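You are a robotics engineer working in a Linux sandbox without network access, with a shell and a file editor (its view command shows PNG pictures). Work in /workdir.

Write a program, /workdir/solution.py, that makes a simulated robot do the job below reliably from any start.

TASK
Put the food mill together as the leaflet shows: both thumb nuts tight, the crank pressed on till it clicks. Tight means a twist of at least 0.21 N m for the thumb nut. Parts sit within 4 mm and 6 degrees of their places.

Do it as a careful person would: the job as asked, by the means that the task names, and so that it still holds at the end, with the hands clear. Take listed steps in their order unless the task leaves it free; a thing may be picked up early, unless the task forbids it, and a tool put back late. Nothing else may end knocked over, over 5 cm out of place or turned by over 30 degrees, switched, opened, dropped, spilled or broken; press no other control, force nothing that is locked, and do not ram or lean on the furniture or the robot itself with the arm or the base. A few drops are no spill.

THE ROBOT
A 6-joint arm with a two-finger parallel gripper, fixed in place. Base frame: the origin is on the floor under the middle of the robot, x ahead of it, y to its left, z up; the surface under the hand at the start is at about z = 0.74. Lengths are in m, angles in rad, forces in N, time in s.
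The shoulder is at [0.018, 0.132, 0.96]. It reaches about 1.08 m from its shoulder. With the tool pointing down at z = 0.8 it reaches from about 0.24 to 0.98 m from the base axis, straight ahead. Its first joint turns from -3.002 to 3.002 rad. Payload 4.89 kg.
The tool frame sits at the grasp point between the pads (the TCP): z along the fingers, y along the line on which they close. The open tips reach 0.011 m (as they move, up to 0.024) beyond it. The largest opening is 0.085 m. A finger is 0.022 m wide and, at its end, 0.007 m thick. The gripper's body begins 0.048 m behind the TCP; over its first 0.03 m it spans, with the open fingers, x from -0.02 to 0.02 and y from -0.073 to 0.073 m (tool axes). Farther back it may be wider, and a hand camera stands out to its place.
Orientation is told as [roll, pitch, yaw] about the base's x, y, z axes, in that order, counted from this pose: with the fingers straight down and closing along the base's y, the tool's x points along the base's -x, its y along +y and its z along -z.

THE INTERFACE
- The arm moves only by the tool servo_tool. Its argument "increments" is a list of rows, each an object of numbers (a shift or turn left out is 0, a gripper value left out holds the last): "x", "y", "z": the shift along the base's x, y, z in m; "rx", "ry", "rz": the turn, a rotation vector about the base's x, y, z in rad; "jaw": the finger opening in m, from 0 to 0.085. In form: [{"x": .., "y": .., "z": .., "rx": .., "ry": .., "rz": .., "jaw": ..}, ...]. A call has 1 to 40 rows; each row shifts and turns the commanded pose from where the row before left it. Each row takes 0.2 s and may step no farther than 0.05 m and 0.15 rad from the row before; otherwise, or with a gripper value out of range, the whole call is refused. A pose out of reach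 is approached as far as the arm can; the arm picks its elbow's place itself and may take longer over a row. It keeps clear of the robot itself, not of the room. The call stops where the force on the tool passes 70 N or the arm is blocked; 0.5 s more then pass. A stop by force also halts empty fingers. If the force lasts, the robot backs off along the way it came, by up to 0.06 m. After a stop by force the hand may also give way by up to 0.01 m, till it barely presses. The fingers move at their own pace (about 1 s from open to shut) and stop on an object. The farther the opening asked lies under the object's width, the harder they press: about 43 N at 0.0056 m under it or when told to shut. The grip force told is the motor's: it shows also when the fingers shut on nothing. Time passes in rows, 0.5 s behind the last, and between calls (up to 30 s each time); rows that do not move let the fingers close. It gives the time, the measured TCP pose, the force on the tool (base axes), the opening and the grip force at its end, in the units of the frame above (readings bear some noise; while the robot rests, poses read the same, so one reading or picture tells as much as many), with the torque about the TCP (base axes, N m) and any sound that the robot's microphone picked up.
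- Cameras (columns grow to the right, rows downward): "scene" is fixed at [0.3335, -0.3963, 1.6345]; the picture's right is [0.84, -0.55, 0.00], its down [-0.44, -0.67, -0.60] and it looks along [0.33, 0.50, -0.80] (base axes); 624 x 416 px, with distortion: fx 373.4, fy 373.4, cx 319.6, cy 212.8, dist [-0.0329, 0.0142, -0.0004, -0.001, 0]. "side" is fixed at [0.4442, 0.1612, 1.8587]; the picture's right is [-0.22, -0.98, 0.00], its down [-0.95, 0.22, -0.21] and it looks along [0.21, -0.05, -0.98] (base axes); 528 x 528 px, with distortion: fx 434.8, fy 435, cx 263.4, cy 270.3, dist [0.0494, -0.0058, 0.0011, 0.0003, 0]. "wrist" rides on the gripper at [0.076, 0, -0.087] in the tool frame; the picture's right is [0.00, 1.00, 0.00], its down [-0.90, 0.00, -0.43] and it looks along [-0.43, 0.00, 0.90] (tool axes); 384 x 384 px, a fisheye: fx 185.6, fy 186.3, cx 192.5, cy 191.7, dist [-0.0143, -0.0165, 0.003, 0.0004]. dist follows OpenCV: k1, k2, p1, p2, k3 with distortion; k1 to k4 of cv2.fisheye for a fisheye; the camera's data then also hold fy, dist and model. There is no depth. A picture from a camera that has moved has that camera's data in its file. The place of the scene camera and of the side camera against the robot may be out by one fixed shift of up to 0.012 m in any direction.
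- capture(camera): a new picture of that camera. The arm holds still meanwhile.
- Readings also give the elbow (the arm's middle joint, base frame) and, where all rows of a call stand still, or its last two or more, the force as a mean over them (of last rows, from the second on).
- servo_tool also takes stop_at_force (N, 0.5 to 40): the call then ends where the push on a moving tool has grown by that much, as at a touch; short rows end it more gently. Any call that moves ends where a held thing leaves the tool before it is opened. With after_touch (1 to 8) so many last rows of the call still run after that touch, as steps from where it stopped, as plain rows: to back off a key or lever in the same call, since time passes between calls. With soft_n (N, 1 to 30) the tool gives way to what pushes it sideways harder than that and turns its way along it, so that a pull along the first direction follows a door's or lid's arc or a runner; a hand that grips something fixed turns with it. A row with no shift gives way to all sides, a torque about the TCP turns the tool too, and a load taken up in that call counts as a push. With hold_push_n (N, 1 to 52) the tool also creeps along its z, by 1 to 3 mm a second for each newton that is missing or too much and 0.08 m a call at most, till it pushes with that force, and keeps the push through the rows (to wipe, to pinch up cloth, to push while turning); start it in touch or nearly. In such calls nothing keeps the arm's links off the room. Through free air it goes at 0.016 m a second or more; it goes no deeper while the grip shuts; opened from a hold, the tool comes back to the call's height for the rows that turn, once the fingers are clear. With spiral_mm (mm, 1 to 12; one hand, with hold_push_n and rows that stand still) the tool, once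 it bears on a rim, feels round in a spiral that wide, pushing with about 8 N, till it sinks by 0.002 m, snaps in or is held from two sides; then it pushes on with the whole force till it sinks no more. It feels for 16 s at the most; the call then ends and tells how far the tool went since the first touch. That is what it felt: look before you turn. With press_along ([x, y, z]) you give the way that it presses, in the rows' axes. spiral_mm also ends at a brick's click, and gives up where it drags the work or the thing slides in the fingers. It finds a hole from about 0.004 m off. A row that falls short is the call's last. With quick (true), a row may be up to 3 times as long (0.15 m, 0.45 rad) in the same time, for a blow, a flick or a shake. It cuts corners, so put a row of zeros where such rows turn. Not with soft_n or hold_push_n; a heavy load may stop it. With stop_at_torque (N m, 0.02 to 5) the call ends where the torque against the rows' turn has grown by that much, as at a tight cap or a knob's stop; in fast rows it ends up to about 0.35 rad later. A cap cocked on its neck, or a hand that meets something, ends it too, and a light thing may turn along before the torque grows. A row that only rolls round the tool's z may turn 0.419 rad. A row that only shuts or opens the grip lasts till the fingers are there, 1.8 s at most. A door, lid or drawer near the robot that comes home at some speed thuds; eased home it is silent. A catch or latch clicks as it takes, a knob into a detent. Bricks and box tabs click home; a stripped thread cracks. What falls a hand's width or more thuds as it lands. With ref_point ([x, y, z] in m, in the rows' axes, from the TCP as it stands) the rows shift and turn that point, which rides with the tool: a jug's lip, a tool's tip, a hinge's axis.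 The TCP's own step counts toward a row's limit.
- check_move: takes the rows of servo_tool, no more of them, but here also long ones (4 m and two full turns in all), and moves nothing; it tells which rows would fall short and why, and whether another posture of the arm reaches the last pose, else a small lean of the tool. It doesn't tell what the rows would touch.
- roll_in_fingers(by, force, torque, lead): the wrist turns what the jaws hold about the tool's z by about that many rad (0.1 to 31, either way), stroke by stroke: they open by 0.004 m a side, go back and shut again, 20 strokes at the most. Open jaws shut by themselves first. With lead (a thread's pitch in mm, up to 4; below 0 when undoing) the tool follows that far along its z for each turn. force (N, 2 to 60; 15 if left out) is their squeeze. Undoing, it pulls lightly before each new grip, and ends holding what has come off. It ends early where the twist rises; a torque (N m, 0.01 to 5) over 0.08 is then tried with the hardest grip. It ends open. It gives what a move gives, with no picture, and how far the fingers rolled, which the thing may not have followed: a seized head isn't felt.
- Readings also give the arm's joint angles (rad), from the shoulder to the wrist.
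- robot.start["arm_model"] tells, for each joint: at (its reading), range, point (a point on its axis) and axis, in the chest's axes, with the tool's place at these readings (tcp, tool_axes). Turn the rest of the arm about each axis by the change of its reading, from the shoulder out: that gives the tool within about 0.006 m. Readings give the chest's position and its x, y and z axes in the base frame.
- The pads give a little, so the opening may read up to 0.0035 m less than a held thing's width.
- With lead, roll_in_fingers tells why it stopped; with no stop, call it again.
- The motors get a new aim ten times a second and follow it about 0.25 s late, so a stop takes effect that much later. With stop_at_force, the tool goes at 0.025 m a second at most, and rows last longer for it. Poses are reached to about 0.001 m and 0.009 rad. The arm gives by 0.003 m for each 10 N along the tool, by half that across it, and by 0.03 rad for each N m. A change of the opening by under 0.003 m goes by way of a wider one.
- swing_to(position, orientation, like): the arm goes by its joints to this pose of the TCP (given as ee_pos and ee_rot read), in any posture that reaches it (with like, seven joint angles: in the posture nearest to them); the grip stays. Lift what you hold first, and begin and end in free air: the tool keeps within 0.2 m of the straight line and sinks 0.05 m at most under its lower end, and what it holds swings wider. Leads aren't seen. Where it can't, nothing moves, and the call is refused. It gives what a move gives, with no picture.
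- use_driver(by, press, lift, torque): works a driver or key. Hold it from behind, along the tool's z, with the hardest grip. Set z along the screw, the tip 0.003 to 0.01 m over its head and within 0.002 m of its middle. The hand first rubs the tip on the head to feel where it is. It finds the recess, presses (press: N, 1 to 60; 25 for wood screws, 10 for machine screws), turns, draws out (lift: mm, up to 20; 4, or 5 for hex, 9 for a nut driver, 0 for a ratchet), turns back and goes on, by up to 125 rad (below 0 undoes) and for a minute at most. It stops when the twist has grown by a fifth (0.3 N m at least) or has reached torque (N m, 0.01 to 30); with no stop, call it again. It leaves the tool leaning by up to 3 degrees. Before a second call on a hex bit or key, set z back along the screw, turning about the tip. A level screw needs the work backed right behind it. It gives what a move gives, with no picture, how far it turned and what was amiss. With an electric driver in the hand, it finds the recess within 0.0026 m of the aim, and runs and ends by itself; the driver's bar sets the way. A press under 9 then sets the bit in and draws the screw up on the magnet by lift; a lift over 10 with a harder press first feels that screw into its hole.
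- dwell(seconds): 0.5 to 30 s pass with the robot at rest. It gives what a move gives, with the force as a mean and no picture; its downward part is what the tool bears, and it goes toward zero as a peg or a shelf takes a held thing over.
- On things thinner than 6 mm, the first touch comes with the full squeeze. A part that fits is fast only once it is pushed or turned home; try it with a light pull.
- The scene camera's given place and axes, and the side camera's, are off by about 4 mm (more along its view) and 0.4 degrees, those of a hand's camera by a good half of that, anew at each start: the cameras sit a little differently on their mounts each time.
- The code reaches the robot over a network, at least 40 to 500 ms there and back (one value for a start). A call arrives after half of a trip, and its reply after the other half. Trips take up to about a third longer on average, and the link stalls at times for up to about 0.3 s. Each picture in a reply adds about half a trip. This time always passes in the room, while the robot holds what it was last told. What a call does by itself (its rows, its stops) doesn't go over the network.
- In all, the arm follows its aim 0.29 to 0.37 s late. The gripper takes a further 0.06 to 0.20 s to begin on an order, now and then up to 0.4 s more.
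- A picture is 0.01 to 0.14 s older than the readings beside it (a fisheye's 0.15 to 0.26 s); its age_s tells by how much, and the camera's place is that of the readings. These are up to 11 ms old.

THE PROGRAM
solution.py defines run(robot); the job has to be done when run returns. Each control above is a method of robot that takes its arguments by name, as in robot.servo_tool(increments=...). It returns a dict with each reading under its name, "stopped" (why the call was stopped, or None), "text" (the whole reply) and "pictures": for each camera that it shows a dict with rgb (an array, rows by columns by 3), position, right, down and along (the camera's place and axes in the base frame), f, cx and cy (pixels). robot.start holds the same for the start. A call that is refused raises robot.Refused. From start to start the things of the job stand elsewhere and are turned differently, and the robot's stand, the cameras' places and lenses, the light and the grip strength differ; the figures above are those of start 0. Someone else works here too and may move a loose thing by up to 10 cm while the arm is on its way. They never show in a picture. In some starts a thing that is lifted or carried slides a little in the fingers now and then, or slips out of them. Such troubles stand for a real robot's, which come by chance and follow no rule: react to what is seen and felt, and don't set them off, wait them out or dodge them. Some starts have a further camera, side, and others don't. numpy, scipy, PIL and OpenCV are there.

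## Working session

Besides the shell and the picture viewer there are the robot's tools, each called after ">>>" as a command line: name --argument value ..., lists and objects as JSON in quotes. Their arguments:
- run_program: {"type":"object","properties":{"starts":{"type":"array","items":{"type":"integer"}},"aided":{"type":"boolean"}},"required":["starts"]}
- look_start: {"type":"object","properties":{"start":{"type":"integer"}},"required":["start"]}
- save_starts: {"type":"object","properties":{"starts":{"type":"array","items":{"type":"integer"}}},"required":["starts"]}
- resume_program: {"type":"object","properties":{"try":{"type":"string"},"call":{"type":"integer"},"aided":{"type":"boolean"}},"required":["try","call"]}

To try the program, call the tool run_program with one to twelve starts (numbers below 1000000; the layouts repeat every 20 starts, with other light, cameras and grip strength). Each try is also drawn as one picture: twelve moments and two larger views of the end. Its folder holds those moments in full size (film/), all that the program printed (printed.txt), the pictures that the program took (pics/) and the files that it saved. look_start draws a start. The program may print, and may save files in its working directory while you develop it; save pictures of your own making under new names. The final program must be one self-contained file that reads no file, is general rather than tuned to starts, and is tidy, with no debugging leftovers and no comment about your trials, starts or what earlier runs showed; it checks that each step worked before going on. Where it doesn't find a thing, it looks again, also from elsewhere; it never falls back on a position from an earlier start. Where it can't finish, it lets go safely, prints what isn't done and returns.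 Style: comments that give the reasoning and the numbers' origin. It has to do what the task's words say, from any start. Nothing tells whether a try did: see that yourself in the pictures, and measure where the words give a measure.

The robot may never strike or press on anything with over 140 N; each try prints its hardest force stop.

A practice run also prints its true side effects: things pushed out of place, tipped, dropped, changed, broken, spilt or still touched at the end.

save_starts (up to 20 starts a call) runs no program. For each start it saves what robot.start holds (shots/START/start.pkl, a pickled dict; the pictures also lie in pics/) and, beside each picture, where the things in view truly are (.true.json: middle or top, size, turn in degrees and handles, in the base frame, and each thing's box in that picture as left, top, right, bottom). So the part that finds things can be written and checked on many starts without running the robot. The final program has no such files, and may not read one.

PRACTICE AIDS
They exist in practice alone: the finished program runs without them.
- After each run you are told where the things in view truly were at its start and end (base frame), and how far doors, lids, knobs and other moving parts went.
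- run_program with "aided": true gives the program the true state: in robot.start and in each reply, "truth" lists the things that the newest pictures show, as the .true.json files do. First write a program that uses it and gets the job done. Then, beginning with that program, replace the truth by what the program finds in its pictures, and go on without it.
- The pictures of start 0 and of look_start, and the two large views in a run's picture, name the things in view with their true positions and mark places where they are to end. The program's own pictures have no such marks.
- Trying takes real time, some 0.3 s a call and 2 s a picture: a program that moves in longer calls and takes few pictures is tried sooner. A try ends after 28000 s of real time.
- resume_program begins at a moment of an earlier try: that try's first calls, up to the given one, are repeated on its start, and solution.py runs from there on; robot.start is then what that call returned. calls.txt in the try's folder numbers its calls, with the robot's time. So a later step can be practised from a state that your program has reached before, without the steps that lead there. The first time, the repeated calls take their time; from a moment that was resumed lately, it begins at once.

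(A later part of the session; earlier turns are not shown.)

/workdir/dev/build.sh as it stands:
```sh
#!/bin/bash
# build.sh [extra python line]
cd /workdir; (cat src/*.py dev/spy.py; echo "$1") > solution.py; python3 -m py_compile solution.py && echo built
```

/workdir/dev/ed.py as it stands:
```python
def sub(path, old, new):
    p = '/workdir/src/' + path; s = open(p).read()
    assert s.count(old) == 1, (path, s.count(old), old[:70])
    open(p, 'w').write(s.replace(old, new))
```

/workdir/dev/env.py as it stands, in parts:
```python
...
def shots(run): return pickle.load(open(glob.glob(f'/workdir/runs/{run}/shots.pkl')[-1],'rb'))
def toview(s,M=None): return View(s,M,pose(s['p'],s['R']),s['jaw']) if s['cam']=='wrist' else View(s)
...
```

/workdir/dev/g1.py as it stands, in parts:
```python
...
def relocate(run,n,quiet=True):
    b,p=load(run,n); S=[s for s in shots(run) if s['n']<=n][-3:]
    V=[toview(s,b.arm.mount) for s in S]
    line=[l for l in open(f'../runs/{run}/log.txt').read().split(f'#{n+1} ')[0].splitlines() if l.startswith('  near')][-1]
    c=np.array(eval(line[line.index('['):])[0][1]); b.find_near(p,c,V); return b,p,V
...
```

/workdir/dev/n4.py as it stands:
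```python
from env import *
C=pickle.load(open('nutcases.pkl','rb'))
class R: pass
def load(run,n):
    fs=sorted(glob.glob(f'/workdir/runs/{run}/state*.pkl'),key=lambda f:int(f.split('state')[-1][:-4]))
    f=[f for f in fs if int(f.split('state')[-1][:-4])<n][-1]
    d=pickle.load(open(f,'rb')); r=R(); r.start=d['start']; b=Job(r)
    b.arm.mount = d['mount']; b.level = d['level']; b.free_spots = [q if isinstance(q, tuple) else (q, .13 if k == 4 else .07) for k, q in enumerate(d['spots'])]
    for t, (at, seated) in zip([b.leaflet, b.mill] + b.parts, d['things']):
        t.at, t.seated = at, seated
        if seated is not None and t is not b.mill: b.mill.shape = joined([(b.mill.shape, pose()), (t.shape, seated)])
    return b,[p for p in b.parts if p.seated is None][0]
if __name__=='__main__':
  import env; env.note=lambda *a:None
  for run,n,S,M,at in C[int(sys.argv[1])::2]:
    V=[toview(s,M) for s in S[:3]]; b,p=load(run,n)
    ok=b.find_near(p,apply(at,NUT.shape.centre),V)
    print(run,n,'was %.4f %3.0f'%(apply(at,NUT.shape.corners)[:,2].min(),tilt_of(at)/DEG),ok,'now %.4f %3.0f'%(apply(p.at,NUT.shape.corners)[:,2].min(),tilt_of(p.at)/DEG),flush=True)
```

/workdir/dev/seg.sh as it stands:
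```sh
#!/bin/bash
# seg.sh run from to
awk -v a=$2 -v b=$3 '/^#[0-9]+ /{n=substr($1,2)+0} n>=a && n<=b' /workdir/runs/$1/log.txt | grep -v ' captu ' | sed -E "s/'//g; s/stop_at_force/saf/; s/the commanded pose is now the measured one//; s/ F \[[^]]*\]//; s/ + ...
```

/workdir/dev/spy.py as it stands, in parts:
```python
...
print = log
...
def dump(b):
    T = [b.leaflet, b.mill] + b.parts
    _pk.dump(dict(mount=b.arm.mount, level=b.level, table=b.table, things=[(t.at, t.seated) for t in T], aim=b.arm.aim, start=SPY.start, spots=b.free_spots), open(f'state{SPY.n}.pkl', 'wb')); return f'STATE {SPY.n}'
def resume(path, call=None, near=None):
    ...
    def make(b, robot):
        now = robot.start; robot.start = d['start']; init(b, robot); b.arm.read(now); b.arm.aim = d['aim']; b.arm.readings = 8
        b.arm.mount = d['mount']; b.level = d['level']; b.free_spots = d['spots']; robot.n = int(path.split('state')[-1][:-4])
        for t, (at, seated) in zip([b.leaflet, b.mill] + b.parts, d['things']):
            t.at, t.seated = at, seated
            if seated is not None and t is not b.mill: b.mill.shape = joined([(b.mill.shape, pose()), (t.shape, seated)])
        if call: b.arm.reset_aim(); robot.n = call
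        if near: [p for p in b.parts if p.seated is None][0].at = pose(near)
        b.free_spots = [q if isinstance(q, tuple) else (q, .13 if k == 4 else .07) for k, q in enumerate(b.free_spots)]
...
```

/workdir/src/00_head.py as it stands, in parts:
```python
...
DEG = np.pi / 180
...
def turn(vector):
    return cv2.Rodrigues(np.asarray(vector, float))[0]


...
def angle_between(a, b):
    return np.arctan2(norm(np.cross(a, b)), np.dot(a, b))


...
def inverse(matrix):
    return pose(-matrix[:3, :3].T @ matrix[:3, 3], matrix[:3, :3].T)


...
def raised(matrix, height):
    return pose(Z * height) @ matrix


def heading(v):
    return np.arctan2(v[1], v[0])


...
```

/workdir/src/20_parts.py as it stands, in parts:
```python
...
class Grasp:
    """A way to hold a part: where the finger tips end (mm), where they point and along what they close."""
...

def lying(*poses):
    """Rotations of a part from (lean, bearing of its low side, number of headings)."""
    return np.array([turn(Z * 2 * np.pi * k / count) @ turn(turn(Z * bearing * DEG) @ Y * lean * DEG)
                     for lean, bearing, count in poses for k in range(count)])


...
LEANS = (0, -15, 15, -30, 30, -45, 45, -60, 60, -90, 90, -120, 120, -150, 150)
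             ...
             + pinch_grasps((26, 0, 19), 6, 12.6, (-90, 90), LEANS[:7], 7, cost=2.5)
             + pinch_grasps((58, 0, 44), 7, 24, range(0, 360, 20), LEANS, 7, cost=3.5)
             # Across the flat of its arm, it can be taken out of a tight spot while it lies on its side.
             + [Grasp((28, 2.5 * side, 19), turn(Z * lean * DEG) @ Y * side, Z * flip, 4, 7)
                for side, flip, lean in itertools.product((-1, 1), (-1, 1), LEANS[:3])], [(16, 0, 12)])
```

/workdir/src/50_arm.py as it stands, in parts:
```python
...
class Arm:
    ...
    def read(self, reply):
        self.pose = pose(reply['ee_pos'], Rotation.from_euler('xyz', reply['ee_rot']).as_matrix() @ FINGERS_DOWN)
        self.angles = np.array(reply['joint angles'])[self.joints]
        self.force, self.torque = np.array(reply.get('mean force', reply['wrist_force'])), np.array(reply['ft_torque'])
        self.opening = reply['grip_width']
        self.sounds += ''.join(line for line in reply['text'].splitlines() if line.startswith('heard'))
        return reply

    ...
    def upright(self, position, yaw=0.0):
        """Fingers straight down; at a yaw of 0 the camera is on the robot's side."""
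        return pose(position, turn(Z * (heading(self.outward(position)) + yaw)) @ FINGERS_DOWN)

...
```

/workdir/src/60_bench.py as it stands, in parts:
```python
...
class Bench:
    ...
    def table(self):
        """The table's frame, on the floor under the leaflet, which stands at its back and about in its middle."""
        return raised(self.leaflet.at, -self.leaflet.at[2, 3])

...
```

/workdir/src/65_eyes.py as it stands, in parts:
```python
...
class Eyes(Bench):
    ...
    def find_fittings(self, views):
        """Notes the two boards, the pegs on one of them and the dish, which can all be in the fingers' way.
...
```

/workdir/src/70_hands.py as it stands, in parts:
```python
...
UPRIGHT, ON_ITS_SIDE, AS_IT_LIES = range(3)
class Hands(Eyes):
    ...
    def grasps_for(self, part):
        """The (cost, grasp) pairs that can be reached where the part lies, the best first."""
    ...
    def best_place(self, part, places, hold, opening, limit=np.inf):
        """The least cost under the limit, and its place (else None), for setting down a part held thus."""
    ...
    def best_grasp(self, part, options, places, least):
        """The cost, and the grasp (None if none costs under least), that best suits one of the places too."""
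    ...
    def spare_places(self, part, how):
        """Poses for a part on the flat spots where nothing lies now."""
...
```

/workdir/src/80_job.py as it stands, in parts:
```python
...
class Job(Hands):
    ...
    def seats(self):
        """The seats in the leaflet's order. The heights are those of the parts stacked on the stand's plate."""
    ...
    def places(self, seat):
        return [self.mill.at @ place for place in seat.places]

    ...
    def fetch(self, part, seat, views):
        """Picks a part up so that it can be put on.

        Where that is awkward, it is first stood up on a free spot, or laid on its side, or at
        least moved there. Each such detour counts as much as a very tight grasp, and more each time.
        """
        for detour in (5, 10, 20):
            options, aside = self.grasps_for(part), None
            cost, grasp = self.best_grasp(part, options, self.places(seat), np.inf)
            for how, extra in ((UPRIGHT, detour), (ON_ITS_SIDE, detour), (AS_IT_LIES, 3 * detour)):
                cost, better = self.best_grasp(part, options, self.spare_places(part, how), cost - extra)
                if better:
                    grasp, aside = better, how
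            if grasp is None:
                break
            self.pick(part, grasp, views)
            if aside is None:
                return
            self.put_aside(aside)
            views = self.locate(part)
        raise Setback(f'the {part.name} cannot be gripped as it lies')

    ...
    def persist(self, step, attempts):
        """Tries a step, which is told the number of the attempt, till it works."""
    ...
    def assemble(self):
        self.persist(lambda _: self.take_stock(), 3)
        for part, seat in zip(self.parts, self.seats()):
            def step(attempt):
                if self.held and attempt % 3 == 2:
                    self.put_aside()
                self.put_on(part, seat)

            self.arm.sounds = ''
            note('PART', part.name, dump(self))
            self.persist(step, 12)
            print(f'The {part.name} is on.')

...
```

View /workdir/v/a.png

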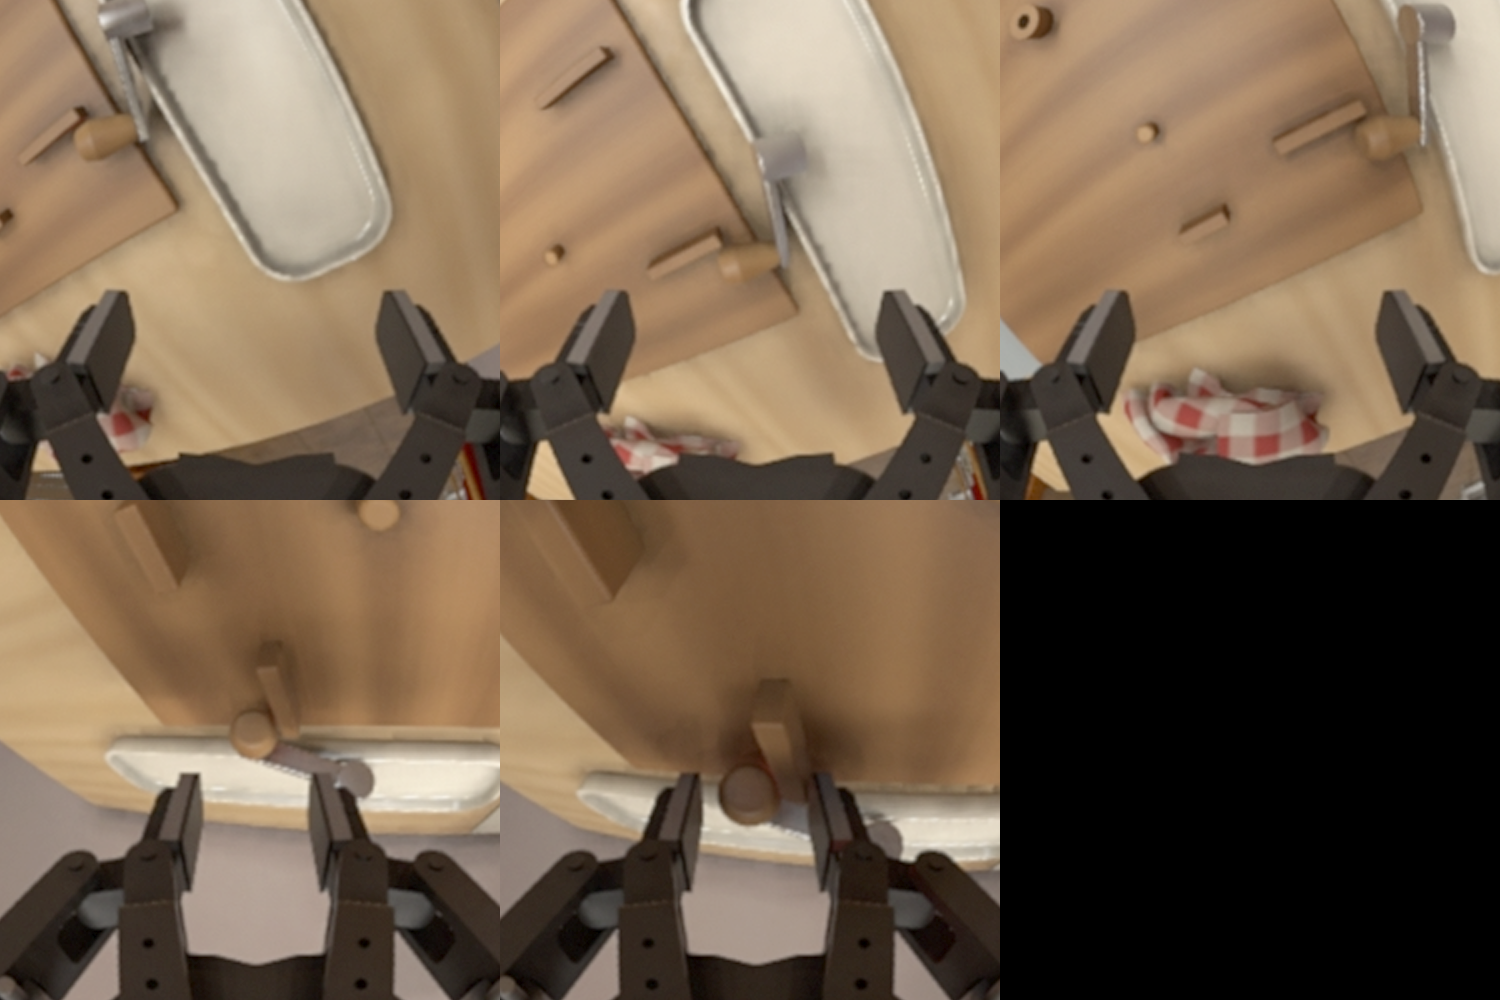

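```bash
cd /workdir/dev && cat t3.py; cat g1.py; cat ed.py; dev=1; ./seg.sh 031_start110 0 2000 150 | awk '/^PART crank/{p=1} p' | grep -E 'near|grasp|Setback|hover|saf: 4' | grep -v None | sed -n 1,24p
```

```text
from env import *
import env, cam0
GT=pickle.load(open('gt.pkl','rb'))
class Fake:
    class Refused(Exception): pass
    def __init__(s,k): s.start=cam0.start(k); s.rows=0
    def reply(s,**more):
        a=s.job.arm; q=a.solve(a.aim); j=list(s.start['joint angles'])
        for i,v in zip(a.joints,a.angles if q is None else q): j[i]=v
        return dict({'ee_pos':a.aim[:3,3],'ee_rot':Rotation.from_matrix(a.aim[:3,:3]@FINGERS_DOWN.T).as_euler('xyz'),'joint angles':j,'wrist_force':[0,0,0],'ft_torque':[0,0,0],'grip_width':s.w,'text':'heard: snap','stopped':None},**more)
    def servo_tool(s,increments,**kw):
        for r in increments:
            assert norm([r.get(k,0) for k in 'xyz'])<=.05 and norm([r.get(k,0) for k in ('rx','ry','rz')])<=.15
            if 'jaw' in r: s.w=r['jaw'] or s.job.grasp.width
        s.rows+=len(increments); return s.reply()
    def roll_in_fingers(s,**kw): return s.reply(**{'fingers rolled':0,'stopped':'torque asked for'})
class Dry(Job):
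    def look(s): return type('V',(),{})()
    def regard(s): pass
    def draw_up(s): return 1
    def recheck(s,*a): pass
    def sight_mill(s,*a): pass
    def find_near(s,t,*a):
        if t.skin[:,2].min()<.7395: t.at=raised(t.at,.011)
        return True
    def inspect(s,part,seat,proud): s.views_round(part.centre,part.shape.radius); part.at=raised(part.at,apply(s.mill.at,seat.middle)[2]-part.at[2,3])
    def views_round(s,c,r,yaw=0):
        s.seen=[]; v=super().views_round(c,r,yaw); d=[norm(apply(h,(.076,0,-.087))-c) for h in s.seen]
        if len(d)<3 or max(d)>0.25+r/2: OUT.append(f'views{np.round(d,2)}')
        return v
    def route(s,target):
        p=super().route(target); s.seen.append(target); pts=s.obstacles()
        rows=[h for a,b in zip(p,p[1:]) for h in straight(a,b,.02)]
        c=[s.clearance(h,s.arm.opening,pts) for h in rows]
        if min(c)<0.004: OUT.append(f'ROUTE({min(c):.3f} at {np.argmin(c)}/{len(c)})')
        return p
env.note=lambda *a: a[0]=='  grasp' and a[3] is not None and OUT.append(f'[{a[1]:.1f} {a[3]}]'); env.dump=lambda b:''
env.print=lambda m: OUT.append(m.replace('The ','').replace(' is on.',';'))
for k in eval(sys.argv[1]):
    OUT=[]; t=time.time(); r=Fake(k); r.w=OPEN; j=r.job=Dry(r); j.seen=[]; j.find_table()
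    for t_,g in zip([j.mill]+j.parts,GT[k]): t_.at=g[1]; t_.at=raised(t_.at,max(0,.74-t_.skin[:,2].min()))
    for t_ in j.parts[5:7]: t_.at=pose(t_.at[:3,3],turn(Z*heading(t_.at[:3,2]))@turn(Y*tilt_of(t_.at)))
    if len(sys.argv)>2:
        for t_ in j.parts[5:7]: t_.at=pose(t_.centre,turn(Y*float(sys.argv[2])*DEG)); t_.at=raised(t_.at,.74-t_.skin[:,2].min())
    j.mill.at=pose((*j.mill.at[:2,3],.74),turn(Z*heading(j.mill.at[:3,0])))
    j.free_spots=[(apply(j.table,q+(-0.22,0.29,.74)),.14-abs(q).max()) for q in lattice(0.105,0.07,(0.01,))]
    j.take_stock=lambda *a:None; j.survey=None
    try: j.assemble(); j.withdraw()
    except Setback as e: OUT.append(str(e))
    print(k,' '.join(OUT).replace('thumb nut bears 1.00 N m. ','').split('bridge bar;' if len(sys.argv)>2 else '@')[-1][:300],r.rows,round(time.time()-t),flush=True)
from n4 import *
import env
def relocate(run,n,quiet=True):
    b,p=load(run,n); S=[s for s in shots(run) if s['n']<=n][-3:]
    V=[toview(s,b.arm.mount) for s in S]
    line=[l for l in open(f'../runs/{run}/log.txt').read().split(f'#{n+1} ')[0].splitlines() if l.startswith('  near')][-1]
    c=np.array(eval(line[line.index('['):])[0][1]); b.find_near(p,c,V); return b,p,V
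if __name__=='__main__':
  ims=[]
  for run,n in (('031_start100',225),('031_start106',283),('031_start103',354),('031_start110',485),('031_start110',503)):
    b,p,V=relocate(run,n)
    o=b.grasps_for(p); print(run,'spots',np.round(b.free_spots,2).tolist(),'grasps',len(o),[(round(c,1),p.kind.grasps.index(g),round(angle_between((p.at@g.hand)[:3,2],-Z)/DEG)) for c,g in o[:6]], 'on mill',1e3*apply(inverse(b.mill.at),p.centre))
    ims+=[gam(draw(v,p.shape,p.at,200,0.08),.9) for v in V]
  put('a',grid(ims,6))
def sub(path, old, new):
    p = '/workdir/src/' + path; s = open(p).read()
    assert s.count(old) == 1, (path, s.count(old), old[:70])
    open(p, 'w').write(s.replace(old, new))
 near crank [(0.36, [0.4417, 0.2433, 0.7465], 89), (0.35, [0.527, 0.1521, 0.7558], 86)]
 near crank [(0.39, [0.4407, 0.4112, 0.7552], 74), (0.38, [0.4412, 0.4107, 0.7547], 75)]
 near crank [(0.38, [0.5319, 0.1522, 0.7502], 84), (0.37, [0.5319, 0.1521, 0.7511], 83)]
 near crank [(0.38, [0.5319, 0.1522, 0.7502], 84), (0.38, [0.5319, 0.1522, 0.7502], 84)]
 near crank [(0.63, [0.8335, -0.3539, 0.7639], 81), (0.62, [0.8335, -0.3539, 0.7638], 82)]
 grasp 18.137290164516443 179 37
 grasp 3.1698814968349245 308 12
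 hover [ 0.8337 -0.3541 0.7638] 82.6 0.62 
#488 servo {saf: 4, n: 4, d: [-5.6, 10.8, -54.2]} 1174.1 [0.8118, -0.3813, 0.7836] [-0.13, -0.02, -0.25] T [0.01, -0.02, -0.01] w 0.0184 0.0 
 hover [ 0.8337 -0.354 0.7636] 82.1 0.59 
 near crank [(0.66, [0.7775, 0.3442, 0.7612], 87), (0.66, [0.7775, 0.3442, 0.7612], 87)]
 grasp 21.751743037551726 196 28
 hover [0.7776 0.3441 0.7611] 87.0 0.62 
#506 servo {saf: 4, n: 4, d: [14.2, 21.6, -49.5]} 1212.7 [0.8107, 0.2715, 0.7782] T [0.01, 0.03, 0.01] w 0.0381 0.3 stopped in row 3: the force on the
 hover [0.7776 0.3441 0.7611] 86.9 0.74 
Setback: the fingers met something at the crank.
 near crank [(0.64, [0.7778, 0.3443, 0.7613], 87), (0.64, [0.7777, 0.3441, 0.7612], 86)]
 grasp 25.11400976481096 196 28
 grasp 3.0036115215168047 308 13
 hover [0.7777 0.3444 0.761 ] 86.3 0.72 
#520 servo {saf: 4, n: 4, d: [-12.5, 2.2, -54.3]} 1236.6 [0.8048, 0.3166, 0.7764] [-0.08, -0.35, -0.06] T [-0.02, 0.04, -0.03] w 0.0179 0.0 
 hover [0.7779 0.3446 0.761 ] 86.6 0.57 
 near crank [(0.65, [0.7787, 0.3458, 0.7608], 87), (0.65, [0.7787, 0.3458, 0.7608], 87)]
 grasp 22.32005801541433 196 28
```

```bash
cd /workdir/dev && export OMP_NUM_THREADS=1 OPENBLAS_NUM_THREADS=1 && python3 - <<'E'
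from ed import sub
sub('20_parts.py','''def lying(*poses):''','''def fallen_crank_grasps():
    """For a crank that lies on its side.

    Only by its knob can it be turned upright. The pads are set off by 5 mm, so that they
    reach well round it before their lower corner meets the table. Across the flat of its
    arm it can be taken out of a tight spot.
    """
    grasps = []
    for side, flip in itertools.product((-1, 1), repeat=2):
        for bearing, lean in itertools.product((-10, 0, 10), (30, 40, 50, 60)):
            frame = turn(Z * bearing * DEG) @ turn(X * side * lean * DEG)
            grasps.append(Grasp((58, 0, 45) + frame @ (0, -5 * side, -5.5), -frame[:, 2], flip * frame[:, 0],
                                24, 7, 2.5 + lean / 15))
        grasps += [Grasp((28, 3.5 * side, 19), turn(Z * lean * DEG) @ Y * side, Z * flip, 5.5, 7) for lean in (0, -15, 15)]
    return grasps


def lying(*poses):''')
sub('20_parts.py','''LEANS, 7, cost=3.5)
             # Across the flat of its arm, it can be taken out of a tight spot while it lies on its side.
             + [Grasp((28, 2.5 * side, 19), turn(Z * lean * DEG) @ Y * side, Z * flip, 4, 7)
                for side, flip, lean in itertools.product((-1, 1), (-1, 1), LEANS[:3])], [(16, 0, 12)])''','''LEANS, 7, cost=3.5)
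             + fallen_crank_grasps(), [(16, 0, 12)])''')
sub('80_job.py','(ON_ITS_SIDE, detour), (AS','(ON_ITS_SIDE, 2 * detour), (AS')
sub('80_job.py','''Each such detour counts as much as a very tight grasp, and more each time.''','''Such a detour counts as much as a very tight grasp, and more each time.''')
sub('80_job.py','self.persist(step, 12)','self.persist(step, 20)')
s=open('spy.py').read()
s=s.replace("spots=b.free_spots)","spots=b.free_spots, fittings=b.fittings)").replace("b.free_spots = d['spots'];","b.free_spots = d['spots']; b.fittings = d.get('fittings', b.fittings);")
open('spy.py','w').write(s)
s=open('n4.py').read()
s=s.replace("b.level = d['level'];","b.level = d['level']; b.fittings = d.get('fittings', b.fittings);")
open('n4.py','w').write(s)
E
cat > k1.py <<'E'
from g1 import *
import env
b,p,V=relocate('031_start110',485)
S=[s for s in shots('031_start110') if s['cam']=='wrist'][:8]
b.find_fittings([toview(s,b.arm.mount) for s in S])
def show():
    o=b.grasps_for(p); print([(round(c,1),p.kind.grasps.index(g),round(angle_between((p.at@g.hand)[:3,2],-Z)/DEG)) for c,g in o[:14]])
    print('direct',b.best_grasp(p,o,b.places(b.seats()[-1]),np.inf)[0]); c,g=b.best_grasp(p,o,b.spare_places(p,ON_ITS_SIDE),np.inf); return g
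g=show()
c,pl=b.best_place(p,b.spare_places(p,ON_ITS_SIDE),inverse(g.hand),g.opening)
p.at=raised(pl,-.004); print(p.centre,heading(p.at[:3,2])/DEG); show()
E
python3 k1.py
```

```text
  near crank [(np.float64(0.63), [0.8335, -0.3539, 0.7638], 82), (np.float64(0.62), [0.8335, -0.3539, 0.7638], 81)]
fittings 3 [np.float64(0.11), np.float64(0.11), np.float64(0.11), np.float64(0.33)] [array([ 0.62, -0.32])] [1]
[(np.float64(3.2), 322, 10), (np.float64(3.4), 337, 10), (np.float64(3.9), 320, 12), (np.float64(4.1), 335, 12), (np.float64(11.5), 313, 42), (np.float64(11.5), 315, 23), (np.float64(11.6), 314, 33), (np.float64(11.8), 309, 44), (np.float64(12.2), 330, 23), (np.float64(12.2), 328, 42), (np.float64(12.2), 311, 28), (np.float64(12.2), 310, 36), (np.float64(12.3), 329, 33), (np.float64(12.6), 324, 44)]
  grasp 13.102797139270468 313 42
direct 13.102797139270468
  grasp 4.169554228953926 322 10
[0.7  0.38 0.76] -58.99248320906067
[(np.float64(1.9), 320, 0), (np.float64(2.2), 321, 15), (np.float64(2.7), 322, 15), (np.float64(2.7), 335, 0), (np.float64(3.5), 337, 15), (np.float64(7.9), 328, 50), (np.float64(8.6), 329, 40), (np.float64(8.8), 325, 41), (np.float64(8.9), 314, 40), (np.float64(9.1), 310, 41), (np.float64(9.2), 330, 30), (np.float64(9.5), 315, 30), (np.float64(10.0), 43, 45), (np.float64(10.0), 45, 30)]
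  grasp 9.82559591164236 328 50
direct 9.82559591164236
  grasp 2.5478989466280773 320 0
```

```bash
cd /workdir/dev && python3 - <<'E'
from ed import sub
sub('80_job.py','(ON_ITS_SIDE, 2 * detour), (AS','(ON_ITS_SIDE, 1.5 * detour), (AS')
E
./build.sh
```

```text
built
```

>>> run_program --starts '[150,170,190,143,157,140,148,153,144,145,151,159]'

```text
start 150: the program ran to its end; ended at 1573 s after 612 calls; force stops 0; side effects: none; picture: runs/037_start150/film.png
truly, at the start (base frame, m): mill stand middle [0.658, -0.021, 0.823], turned 161.0 degrees; pulp bowl middle [0.455, 0.32, 0.775], turned -153.0 degrees; mill hopper middle [0.792, 0.31, 0.782], turned 179.0 degrees; sieve disc middle [0.445, -0.373, 0.757], turned -131.0 degrees; mill rotor middle [0.64, -0.248, 0.804], turned -179.0 degrees; bridge bar middle [0.746, -0.32, 0.769], turned -89.0 degrees; thumb nut middle [0.475, -0.13, 0.748], turned 30.0 degrees; thumb nut middle [0.673, -0.445, 0.758], turned 39.0 degrees; mill crank middle [0.799, -0.375, 0.763], turned -106.0 degrees; mill parts board middle [0.621, -0.323, 0.754], turned -89.0 degrees
truly, at the end (base frame, m): mill stand middle [0.658, -0.021, 0.823], turned 160.0 degrees; pulp bowl middle [0.658, -0.021, 0.78], turned 154.0 degrees; mill hopper middle [0.658, -0.02, 0.842], turned 160.0 degrees; sieve disc middle [0.659, -0.021, 0.823], turned -68.0 degrees; mill rotor middle [0.658, -0.021, 0.868], turned -161.0 degrees; bridge bar middle [0.658, -0.02, 0.88], turned -20.0 degrees; thumb nut middle [0.573, 0.009, 0.893], turned -13.0 degrees; thumb nut middle [0.743, -0.051, 0.893], turned 33.0 degrees; mill crank middle [0.686, -0.031, 0.932], turned -21.0 degrees; bowl board middle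 [0.628, 0.315, 0.745], turned -90.0 degrees; blue t-shirt middle [0.604, 0.56, 0.772], its own corners (two of the hem, then the upper outer ends) [[0.6, 0.639, 0.741], [0.608, 0.567, 0.741], [0.506, 0.511, 0.741], [0.681, 0.615, 0.741]], the middle of its top edge [0.582, 0.476, 0.745], 20% lying open

start 170: the program ran to its end; ended at 1190 s after 435 calls; force stops 0; side effects: none; picture: runs/037_start170/film.png
truly, at the start (base frame, m): mill stand middle [0.658, -0.021, 0.823], turned 161.0 degrees; pulp bowl middle [0.455, 0.32, 0.775], turned -153.0 degrees; mill hopper middle [0.792, 0.31, 0.782], turned 179.0 degrees; sieve disc middle [0.445, -0.373, 0.757], turned -131.0 degrees; mill rotor middle [0.64, -0.248, 0.804], turned -179.0 degrees; bridge bar middle [0.746, -0.32, 0.769], turned -89.0 degrees; thumb nut middle [0.475, -0.13, 0.748], turned 30.0 degrees; thumb nut middle [0.673, -0.445, 0.758], turned 39.0 degrees; mill crank middle [0.799, -0.375, 0.763], turned -106.0 degrees; mill parts board middle [0.621, -0.323, 0.754], turned -89.0 degrees; checked tea towel middle [0.58, -0.578, 0.766], its own corners [[0.592, -0.51, 0.741], [0.485, -0.544, 0.741], [0.52, -0.638, 0.741], [0.605, -0.53, 0.778]], 21% lying open
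truly, at the end (base frame, m): mill stand middle [0.658, -0.021, 0.823], turned 161.0 degrees; pulp bowl middle [0.659, -0.021, 0.78], turned 157.0 degrees; mill hopper middle [0.658, -0.022, 0.842], turned 160.0 degrees; sieve disc middle [0.658, -0.021, 0.823], turned -53.0 degrees; mill rotor middle [0.658, -0.02, 0.868], turned -160.0 degrees; bridge bar middle [0.659, -0.021, 0.88], turned -19.0 degrees; thumb nut middle [0.743, -0.051, 0.893], turned 5.0 degrees; thumb nut middle [0.573, 0.009, 0.893], turned 8.0 degrees; mill crank middle [0.631, -0.01, 0.932], turned 161.0 degrees; bowl board middle [0.628, 0.315, 0.745], turned -90.0 degrees; blue t-shirt middle [0.604, 0.56, 0.772], its own corners (two of the hem, then the upper outer ends) [[0.6, 0.639, 0.741], [0.608, 0.567, 0.741], [0.506, 0.511, 0.741], [0.681, 0.615, 0.741]], the middle of its top edge [0.582, 0.476, 0.745], 20% lying open

start 190: the program ran to its end; ended at 2677 s after 1197 calls; force stops 0; side effects: none; picture: runs/037_start190/film.png
truly, at the start (base frame, m): mill stand middle [0.658, -0.021, 0.823], turned 161.0 degrees; pulp bowl middle [0.455, 0.32, 0.775], turned -153.0 degrees; mill hopper middle [0.792, 0.31, 0.782], turned 179.0 degrees; sieve disc middle [0.445, -0.373, 0.757], turned -131.0 degrees; mill rotor middle [0.64, -0.248, 0.804], turned -179.0 degrees; bridge bar middle [0.746, -0.32, 0.769], turned -89.0 degrees; thumb nut middle [0.475, -0.13, 0.748], turned 30.0 degrees; thumb nut middle [0.673, -0.445, 0.758], turned 39.0 degrees; mill crank middle [0.799, -0.375, 0.763], turned -106.0 degrees; mill parts board middle [0.621, -0.323, 0.754], turned -89.0 degrees; checked tea towel middle [0.58, -0.578, 0.766], its own corners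 [[0.592, -0.51, 0.741], [0.485, -0.544, 0.741], [0.52, -0.638, 0.741], [0.605, -0.53, 0.778]], 21% lying open
truly, at the end (base frame, m): mill stand middle [0.658, -0.021, 0.823], turned 161.0 degrees; pulp bowl middle [0.658, -0.022, 0.78], turned 164.0 degrees; mill hopper middle [0.658, -0.022, 0.842], turned 160.0 degrees; sieve disc middle [0.658, -0.022, 0.823], turned -64.0 degrees; mill rotor middle [0.658, -0.022, 0.868], turned -18.0 degrees; bridge bar middle [0.657, -0.021, 0.88], turned -20.0 degrees; thumb nut middle [0.573, 0.009, 0.893], turned -11.0 degrees; thumb nut middle [0.743, -0.051, 0.893], turned 79.0 degrees; mill crank middle [0.686, -0.032, 0.932], turned -20.0 degrees; bowl board middle [0.628, 0.315, 0.745], turned -90.0 degrees; blue t-shirt middle [0.605, 0.56, 0.771], its own corners (two of the hem, then the upper outer ends) [[0.6, 0.639, 0.741], [0.608, 0.567, 0.741], [0.506, 0.511, 0.741], [0.681, 0.615, 0.741]], the middle of its top edge [0.582, 0.476, 0.745], 20% lying open

start 143: the program ran to its end; ended at 1307 s after 462 calls; force stops 0; side effects: none; picture: runs/037_start143/film.png
truly, at the start (base frame, m): mill stand middle [0.684, 0.152, 0.823], turned 101.0 degrees; pulp bowl middle [0.414, 0.332, 0.771], turned 145.0 degrees; mill hopper middle [0.755, 0.497, 0.782], turned 161.0 degrees; sieve disc middle [0.503, 0.116, 0.749], turned -155.0 degrees; mill rotor middle [0.644, -0.084, 0.804], turned 180.0 degrees; bridge bar middle [0.749, -0.16, 0.769], turned -90.0 degrees; thumb nut middle [0.677, 0.007, 0.753], turned -175.0 degrees; thumb nut middle [0.678, -0.267, 0.758], turned 24.0 degrees; mill crank middle [0.584, -0.008, 0.762], turned -177.0 degrees; mill parts board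 middle [0.624, -0.159, 0.754], turned -90.0 degrees; checked tea towel middle [0.58, -0.428, 0.766], its own corners [[0.592, -0.36, 0.741], [0.484, -0.394, 0.741], [0.52, -0.488, 0.741], [0.605, -0.38, 0.778]], 21% lying open; long white dish middle [0.845, -0.23, 0.748], turned -90.0 degrees
truly, at the end (base frame, m): mill stand middle [0.684, 0.152, 0.823], turned 101.0 degrees; pulp bowl middle [0.683, 0.151, 0.78], turned 57.0 degrees; mill hopper middle [0.683, 0.152, 0.842], turned 101.0 degrees; sieve disc middle [0.684, 0.152, 0.823], turned -157.0 degrees; mill rotor middle [0.684, 0.152, 0.869], turned -160.0 degrees; bridge bar middle [0.683, 0.152, 0.88], turned -79.0 degrees; thumb nut middle [0.701, 0.063, 0.893], turned -138.0 degrees; thumb nut middle [0.667, 0.24, 0.893], turned 53.0 degrees; mill crank middle [0.69, 0.122, 0.932], turned -79.0 degrees; mill parts board middle [0.624, -0.159, 0.754], turned -90.0 degrees; checked tea towel middle [0.58, -0.428, 0.766], its own corners [[0.592, -0.36, 0.741], [0.484, -0.394, 0.741], [0.52, -0.488, 0.741], [0.605, -0.38, 0.778]], 21% lying open

start 157: the program ran to its end; ended at 1085 s after 406 calls; force stops 0; side effects: none; picture: runs/037_start157/film.png
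truly, at the start (base frame, m): mill stand middle [0.36, 0.54, 0.823], turned 46.0 degrees; pulp bowl middle [0.05, 0.694, 0.776], turned -8.0 degrees; mill hopper middle [0.219, 0.84, 0.782], turned -48.0 degrees; sieve disc middle [0.512, 0.168, 0.756], turned 20.0 degrees; mill rotor middle [0.475, 0.313, 0.799], turned 41.0 degrees; bridge bar middle [0.668, 0.449, 0.769], turned -45.0 degrees; thumb nut middle [0.587, 0.593, 0.753], turned 7.0 degrees; thumb nut middle [0.559, 0.381, 0.758], turned 37.0 degrees; mill crank middle [0.633, 0.348, 0.772], turned -165.0 degrees; bowl board middle [0.16, 0.787, 0.745], turned -48.0 degrees
truly, at the end (base frame, m): mill stand middle [0.36, 0.54, 0.823], turned 46.0 degrees; pulp bowl middle [0.361, 0.54, 0.78], turned -49.0 degrees; mill hopper middle [0.36, 0.541, 0.842], turned -134.0 degrees; sieve disc middle [0.359, 0.541, 0.823], turned 88.0 degrees; mill rotor middle [0.359, 0.54, 0.869], turned 86.0 degrees; bridge bar middle [0.361, 0.54, 0.88], turned 46.0 degrees; thumb nut middle [0.298, 0.475, 0.893], turned 37.0 degrees; thumb nut middle [0.422, 0.605, 0.893], turned 45.0 degrees; mill crank middle [0.339, 0.519, 0.932], turned -135.0 degrees; bowl board middle [0.16, 0.787, 0.745], turned -48.0 degrees; blue t-shirt middle [-0.039, 0.965, 0.772], its own corners (two of the hem, then the upper outer ends) [[-0.099, 1.017, 0.741], [-0.042, 0.972, 0.741], [-0.074, 0.86, 0.741], [-0.024, 1.058, 0.741]], the middle of its top edge [0.004, 0.89, 0.745], 20% lying open

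start 140: the program ran to its end; ended at 1073 s after 415 calls; force stops 0; side effects: none; picture: runs/037_start140/film.png
truly, at the start (base frame, m): mill stand middle [0.605, 0.195, 0.823], turned 13.0 degrees; pulp bowl middle [0.578, 0.412, 0.776], turned 54.0 degrees; mill hopper middle [0.778, 0.493, 0.782], turned -88.0 degrees; sieve disc middle [0.573, 0.011, 0.759], turned -16.0 degrees; mill rotor middle [0.513, -0.196, 0.788], turned -105.0 degrees; bridge bar middle [0.84, -0.113, 0.769], turned -91.0 degrees; thumb nut middle [0.698, -0.261, 0.751], turned 34.0 degrees; thumb nut middle [0.753, -0.148, 0.758], turned -143.0 degrees; mill crank middle [0.976, -0.136, 0.766], turned 42.0 degrees; mill parts board middle [0.715, -0.11, 0.754], turned -91.0 degrees
truly, at the end (base frame, m): mill stand middle [0.605, 0.195, 0.823], turned 13.0 degrees; pulp bowl middle [0.605, 0.195, 0.78], turned 40.0 degrees; mill hopper middle [0.604, 0.195, 0.842], turned -167.0 degrees; sieve disc middle [0.605, 0.195, 0.823], turned -44.0 degrees; mill rotor middle [0.605, 0.195, 0.869], turned -68.0 degrees; bridge bar middle [0.604, 0.195, 0.88], turned 13.0 degrees; thumb nut middle [0.692, 0.215, 0.893], turned 80.0 degrees; thumb nut middle [0.517, 0.174, 0.893], turned -96.0 degrees; mill crank middle [0.634, 0.202, 0.932], turned 13.0 degrees; bowl board middle [0.698, 0.49, 0.745], turned -88.0 degrees; blue t-shirt middle [0.705, 0.76, 0.772], its own corners (two of the hem, then the upper outer ends) [[0.7, 0.839, 0.741], [0.709, 0.767, 0.741], [0.606, 0.71, 0.741], [0.781, 0.814, 0.741]], the middle of its top edge [0.682, 0.676, 0.745], 20% lying open

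start 148: the program ran to its end; ended at 1121 s after 380 calls; force stops 0; side effects: none; picture: runs/037_start148/film.png
truly, at the start (base frame, m): mill stand middle [0.654, -0.008, 0.823], turned -8.0 degrees; pulp bowl middle [0.578, 0.213, 0.776], turned -43.0 degrees; mill hopper middle [0.802, 0.338, 0.782], turned -4.0 degrees; sieve disc middle [0.529, -0.178, 0.755], turned -3.0 degrees; mill rotor middle [0.735, -0.187, 0.798], turned 162.0 degrees; bridge bar middle [0.846, -0.305, 0.769], turned -89.0 degrees; thumb nut middle [0.937, -0.311, 0.755], turned 59.0 degrees; thumb nut middle [0.566, -0.305, 0.758], turned -163.0 degrees; mill crank middle [0.861, -0.029, 0.762], turned 143.0 degrees; bowl board middle [0.738, 0.269, 0.745], turned -92.0 degrees; blue t-shirt middle [0.705, 0.56, 0.772], its own corners (two of the hem, then the upper outer ends) [[0.7, 0.639, 0.741], [0.709, 0.567, 0.741], [0.606, 0.51, 0.741], [0.781, 0.614, 0.741]], the middle of its top edge [0.682, 0.476, 0.745], 20% lying open
truly, at the end (base frame, m): mill stand middle [0.654, -0.008, 0.823], turned -8.0 degrees; pulp bowl middle [0.655, -0.008, 0.78], turned -69.0 degrees; mill hopper middle [0.654, -0.009, 0.842], turned -8.0 degrees; sieve disc middle [0.654, -0.008, 0.823], turned 12.0 degrees; mill rotor middle [0.654, -0.008, 0.868], turned 171.0 degrees; bridge bar middle [0.655, -0.009, 0.88], turned -8.0 degrees; thumb nut middle [0.565, 0.005, 0.893], turned 45.0 degrees; thumb nut middle [0.743, -0.021, 0.893], turned -178.0 degrees; mill crank middle [0.625, -0.003, 0.932], turned 171.0 degrees; bowl board middle [0.738, 0.269, 0.745], turned -92.0 degrees; blue t-shirt middle [0.705, 0.56, 0.772], its own corners (two of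 the hem, then the upper outer ends) [[0.7, 0.639, 0.741], [0.709, 0.567, 0.741], [0.606, 0.51, 0.741], [0.781, 0.614, 0.741]], the middle of its top edge [0.682, 0.476, 0.745], 20% lying open

start 153: the program ran to its end; ended at 1201 s after 399 calls; force stops 0; side effects: none; picture: runs/037_start153/film.png
truly, at the start (base frame, m): mill stand middle [0.705, 0.027, 0.823], turned 156.0 degrees; pulp bowl middle [0.538, 0.355, 0.776], turned 2.0 degrees; mill hopper middle [0.719, 0.377, 0.782], turned 80.0 degrees; sieve disc middle [0.52, -0.173, 0.759], turned -8.0 degrees; mill rotor middle [0.5, 0.075, 0.789], turned -158.0 degrees; bridge bar middle [0.8, -0.26, 0.769], turned -90.0 degrees; thumb nut middle [0.905, -0.271, 0.756], turned 147.0 degrees; thumb nut middle [0.649, -0.417, 0.748], turned -104.0 degrees; mill crank middle [0.504, -0.278, 0.767], turned 178.0 degrees; bowl board middle [0.673, 0.36, 0.745], turned -91.0 degrees
truly, at the end (base frame, m): mill stand middle [0.705, 0.027, 0.823], turned 156.0 degrees; pulp bowl middle [0.705, 0.026, 0.78], turned -23.0 degrees; mill hopper middle [0.705, 0.028, 0.842], turned -25.0 degrees; sieve disc middle [0.704, 0.027, 0.823], turned 35.0 degrees; mill rotor middle [0.704, 0.027, 0.869], turned -166.0 degrees; bridge bar middle [0.704, 0.027, 0.88], turned -24.0 degrees; thumb nut middle [0.787, -0.01, 0.893], turned 86.0 degrees; thumb nut middle [0.623, 0.065, 0.893], turned -75.0 degrees; mill crank middle [0.732, 0.014, 0.932], turned -25.0 degrees; bowl board middle [0.673, 0.36, 0.745], turned -91.0 degrees; blue t-shirt middle [0.654, 0.61, 0.772], its own corners (two of the hem, then the upper outer ends) [[0.65, 0.689, 0.741], [0.658, 0.617, 0.741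], [0.556, 0.561, 0.741], [0.731, 0.665, 0.741]], the middle of its top edge [0.632, 0.526, 0.745], 20% lying open

start 144: the program ran to its end; ended at 1120 s after 383 calls; force stops 0; side effects: none; picture: runs/037_start144/film.png
truly, at the start (base frame, m): mill stand middle [0.571, -0.058, 0.823], turned -157.0 degrees; pulp bowl middle [0.524, 0.23, 0.776], turned -116.0 degrees; mill hopper middle [0.851, 0.28, 0.781], turned 180.0 degrees; sieve disc middle [0.575, -0.285, 0.759], turned 180.0 degrees; mill rotor middle [0.888, -0.403, 0.792], turned 86.0 degrees; bridge bar middle [0.8, -0.36, 0.769], turned -90.0 degrees; thumb nut middle [0.696, -0.258, 0.758], turned -112.0 degrees; thumb nut middle [0.527, -0.403, 0.758], turned 2.0 degrees; mill crank middle [0.678, -0.411, 0.772], turned 69.0 degrees
truly, at the end (base frame, m): mill stand middle [0.571, -0.058, 0.823], turned -157.0 degrees; pulp bowl middle [0.572, -0.058, 0.78], turned -132.0 degrees; mill hopper middle [0.571, -0.057, 0.842], turned -157.0 degrees; sieve disc middle [0.571, -0.059, 0.823], turned -126.0 degrees; mill rotor middle [0.571, -0.059, 0.869], turned 82.0 degrees; bridge bar middle [0.57, -0.059, 0.88], turned 23.0 degrees; thumb nut middle [0.653, -0.023, 0.893], turned -42.0 degrees; thumb nut middle [0.488, -0.093, 0.893], turned 5.0 degrees; mill crank middle [0.599, -0.048, 0.932], turned 23.0 degrees; bowl board middle [0.676, 0.258, 0.745], turned -87.0 degrees; blue t-shirt middle [0.654, 0.51, 0.772], its own corners (two of the hem, then the upper outer ends) [[0.65, 0.589, 0.741], [0.658, 0.517, 0.741], [0.556, 0.461, 0.741], [0.731, 0.565, 0.741]], the middle of its top edge [0.632, 0.426, 0.745], 20% lying open

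start 145: the program ran to its end; ended at 1512 s after 671 calls; force stops 0; side effects: none; picture: runs/037_start145/film.png
truly, at the start (base frame, m): mill stand middle [0.711, 0.032, 0.823], turned -93.0 degrees; pulp bowl middle [0.531, 0.303, 0.772], turned -106.0 degrees; mill hopper middle [0.746, 0.319, 0.782], turned 1.0 degrees; sieve disc middle [0.575, -0.322, 0.759], turned -53.0 degrees; mill rotor middle [0.557, -0.016, 0.789], turned 100.0 degrees; bridge bar middle [0.85, -0.26, 0.769], turned -90.0 degrees; thumb nut middle [0.734, -0.397, 0.758], turned -50.0 degrees; thumb nut middle [0.542, -0.111, 0.748], turned -112.0 degrees; mill crank middle [0.864, -0.05, 0.762], turned -35.0 degrees; bowl board middle [0.719, 0.36, 0.745], turned -89.0 degrees
truly, at the end (base frame, m): mill stand middle [0.711, 0.032, 0.823], turned -93.0 degrees; pulp bowl middle [0.711, 0.032, 0.78], turned -49.0 degrees; mill hopper middle [0.71, 0.031, 0.842], turned -93.0 degrees; sieve disc middle [0.711, 0.032, 0.823], turned -9.0 degrees; mill rotor middle [0.711, 0.031, 0.869], turned 107.0 degrees; bridge bar middle [0.711, 0.032, 0.88], turned -93.0 degrees; thumb nut middle [0.706, -0.058, 0.893], turned -70.0 degrees; thumb nut middle [0.716, 0.121, 0.893], turned -71.0 degrees; mill crank middle [0.709, 0.001, 0.932], turned -94.0 degrees; bowl board middle [0.72, 0.36, 0.745], turned -89.0 degrees; blue t-shirt middle [0.705, 0.61, 0.772], its own corners (two of the hem, then the upper outer ends) [[0.7, 0.689, 0.741], [0.709, 0.617, 0.741], [0.606, 0.56, 0.741], [0.781, 0.664, 0.741]], the middle of its top edge [0.682, 0.526, 0.745], 20% lying open

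start 151: the program ran to its end; ended at 1318 s after 550 calls; force stops 0; side effects: none; picture: runs/037_start151/film.png
truly, at the start (base frame, m): mill stand middle [0.647, 0.079, 0.823], turned 158.0 degrees; pulp bowl middle [0.531, 0.358, 0.776], turned 47.0 degrees; mill hopper middle [0.785, 0.431, 0.782], turned -173.0 degrees; sieve disc middle [0.493, -0.115, 0.756], turned 30.0 degrees; mill rotor middle [0.691, -0.384, 0.799], turned -131.0 degrees; bridge bar middle [0.8, -0.26, 0.769], turned -90.0 degrees; thumb nut middle [0.663, -0.109, 0.75], turned 154.0 degrees; thumb nut middle [0.735, -0.177, 0.758], turned 123.0 degrees; mill crank middle [0.493, -0.282, 0.767], turned -161.0 degrees; bowl board middle [0.664, 0.356, 0.745], turned -88.0 degrees
truly, at the end (base frame, m): mill stand middle [0.647, 0.079, 0.823], turned 158.0 degrees; pulp bowl middle [0.647, 0.08, 0.78], turned 22.0 degrees; mill hopper middle [0.646, 0.079, 0.842], turned 158.0 degrees; sieve disc middle [0.647, 0.08, 0.823], turned 77.0 degrees; mill rotor middle [0.647, 0.08, 0.869], turned -103.0 degrees; bridge bar middle [0.647, 0.079, 0.88], turned -22.0 degrees; thumb nut middle [0.564, 0.113, 0.893], turned -152.0 degrees; thumb nut middle [0.73, 0.045, 0.893], turned 105.0 degrees; mill crank middle [0.619, 0.092, 0.932], turned 157.0 degrees; mill parts board middle [0.675, -0.26, 0.754], turned -90.0 degrees; checked tea towel middle [0.63, -0.528, 0.766], its own corners [[0.642, -0.46, 0.741], [0.535, -0.494, 0.741], [0.57, -0.588, 0.741], [0.655, -0.48, 0.778]], 21% lying open

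start 159: the program ran to its end; ended at 1274 s after 613 calls; force stops 0; side effects: none; picture: runs/037_start159/film.png
truly, at the start (base frame, m): mill stand middle [0.546, 0.116, 0.823], turned 8.0 degrees; pulp bowl middle [0.484, 0.344, 0.776], turned -5.0 degrees; mill hopper middle [0.692, 0.407, 0.782], turned -90.0 degrees; sieve disc middle [0.462, -0.088, 0.759], turned 171.0 degrees; mill rotor middle [0.645, -0.117, 0.799], turned -70.0 degrees; bridge bar middle [0.736, -0.137, 0.769], turned -86.0 degrees; thumb nut middle [0.759, 0.016, 0.751], turned -176.0 degrees; thumb nut middle [0.483, -0.316, 0.748], turned 39.0 degrees; mill crank middle [0.627, -0.273, 0.772], turned 164.0 degrees; checked tea towel middle [0.58, -0.428, 0.766], its own corners [[0.592, -0.36, 0.741], [0.485, -0.394, 0.741], [0.52, -0.488, 0.741], [0.605, -0.38, 0.778]], 21% lying open; mill parts board middle [0.612, -0.146, 0.754], turned -86.0 degrees
truly, at the end (base frame, m): mill stand middle [0.545, 0.116, 0.823], turned 8.0 degrees; pulp bowl middle [0.546, 0.117, 0.78], turned -16.0 degrees; mill hopper middle [0.545, 0.117, 0.842], turned -172.0 degrees; sieve disc middle [0.546, 0.115, 0.823], turned 171.0 degrees; mill rotor middle [0.546, 0.114, 0.869], turned -53.0 degrees; bridge bar middle [0.547, 0.115, 0.88], turned 8.0 degrees; thumb nut middle [0.456, 0.104, 0.893], turned 83.0 degrees; thumb nut middle [0.635, 0.129, 0.893], turned 68.0 degrees; mill crank middle [0.516, 0.11, 0.932], turned -171.0 degrees; bowl board middle [0.612, 0.407, 0.745], turned -90.0 degrees; blue t-shirt middle [0.604, 0.71, 0.772], its own corners (two of the hem, then the upper outer ends) [[0.6, 0.789, 0.741], [0.608, 0.717, 0.741], [0.506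, 0.661, 0.741], [0.681, 0.765, 0.741]], the middle of its top edge [0.582, 0.626, 0.745], 20% lying open
```

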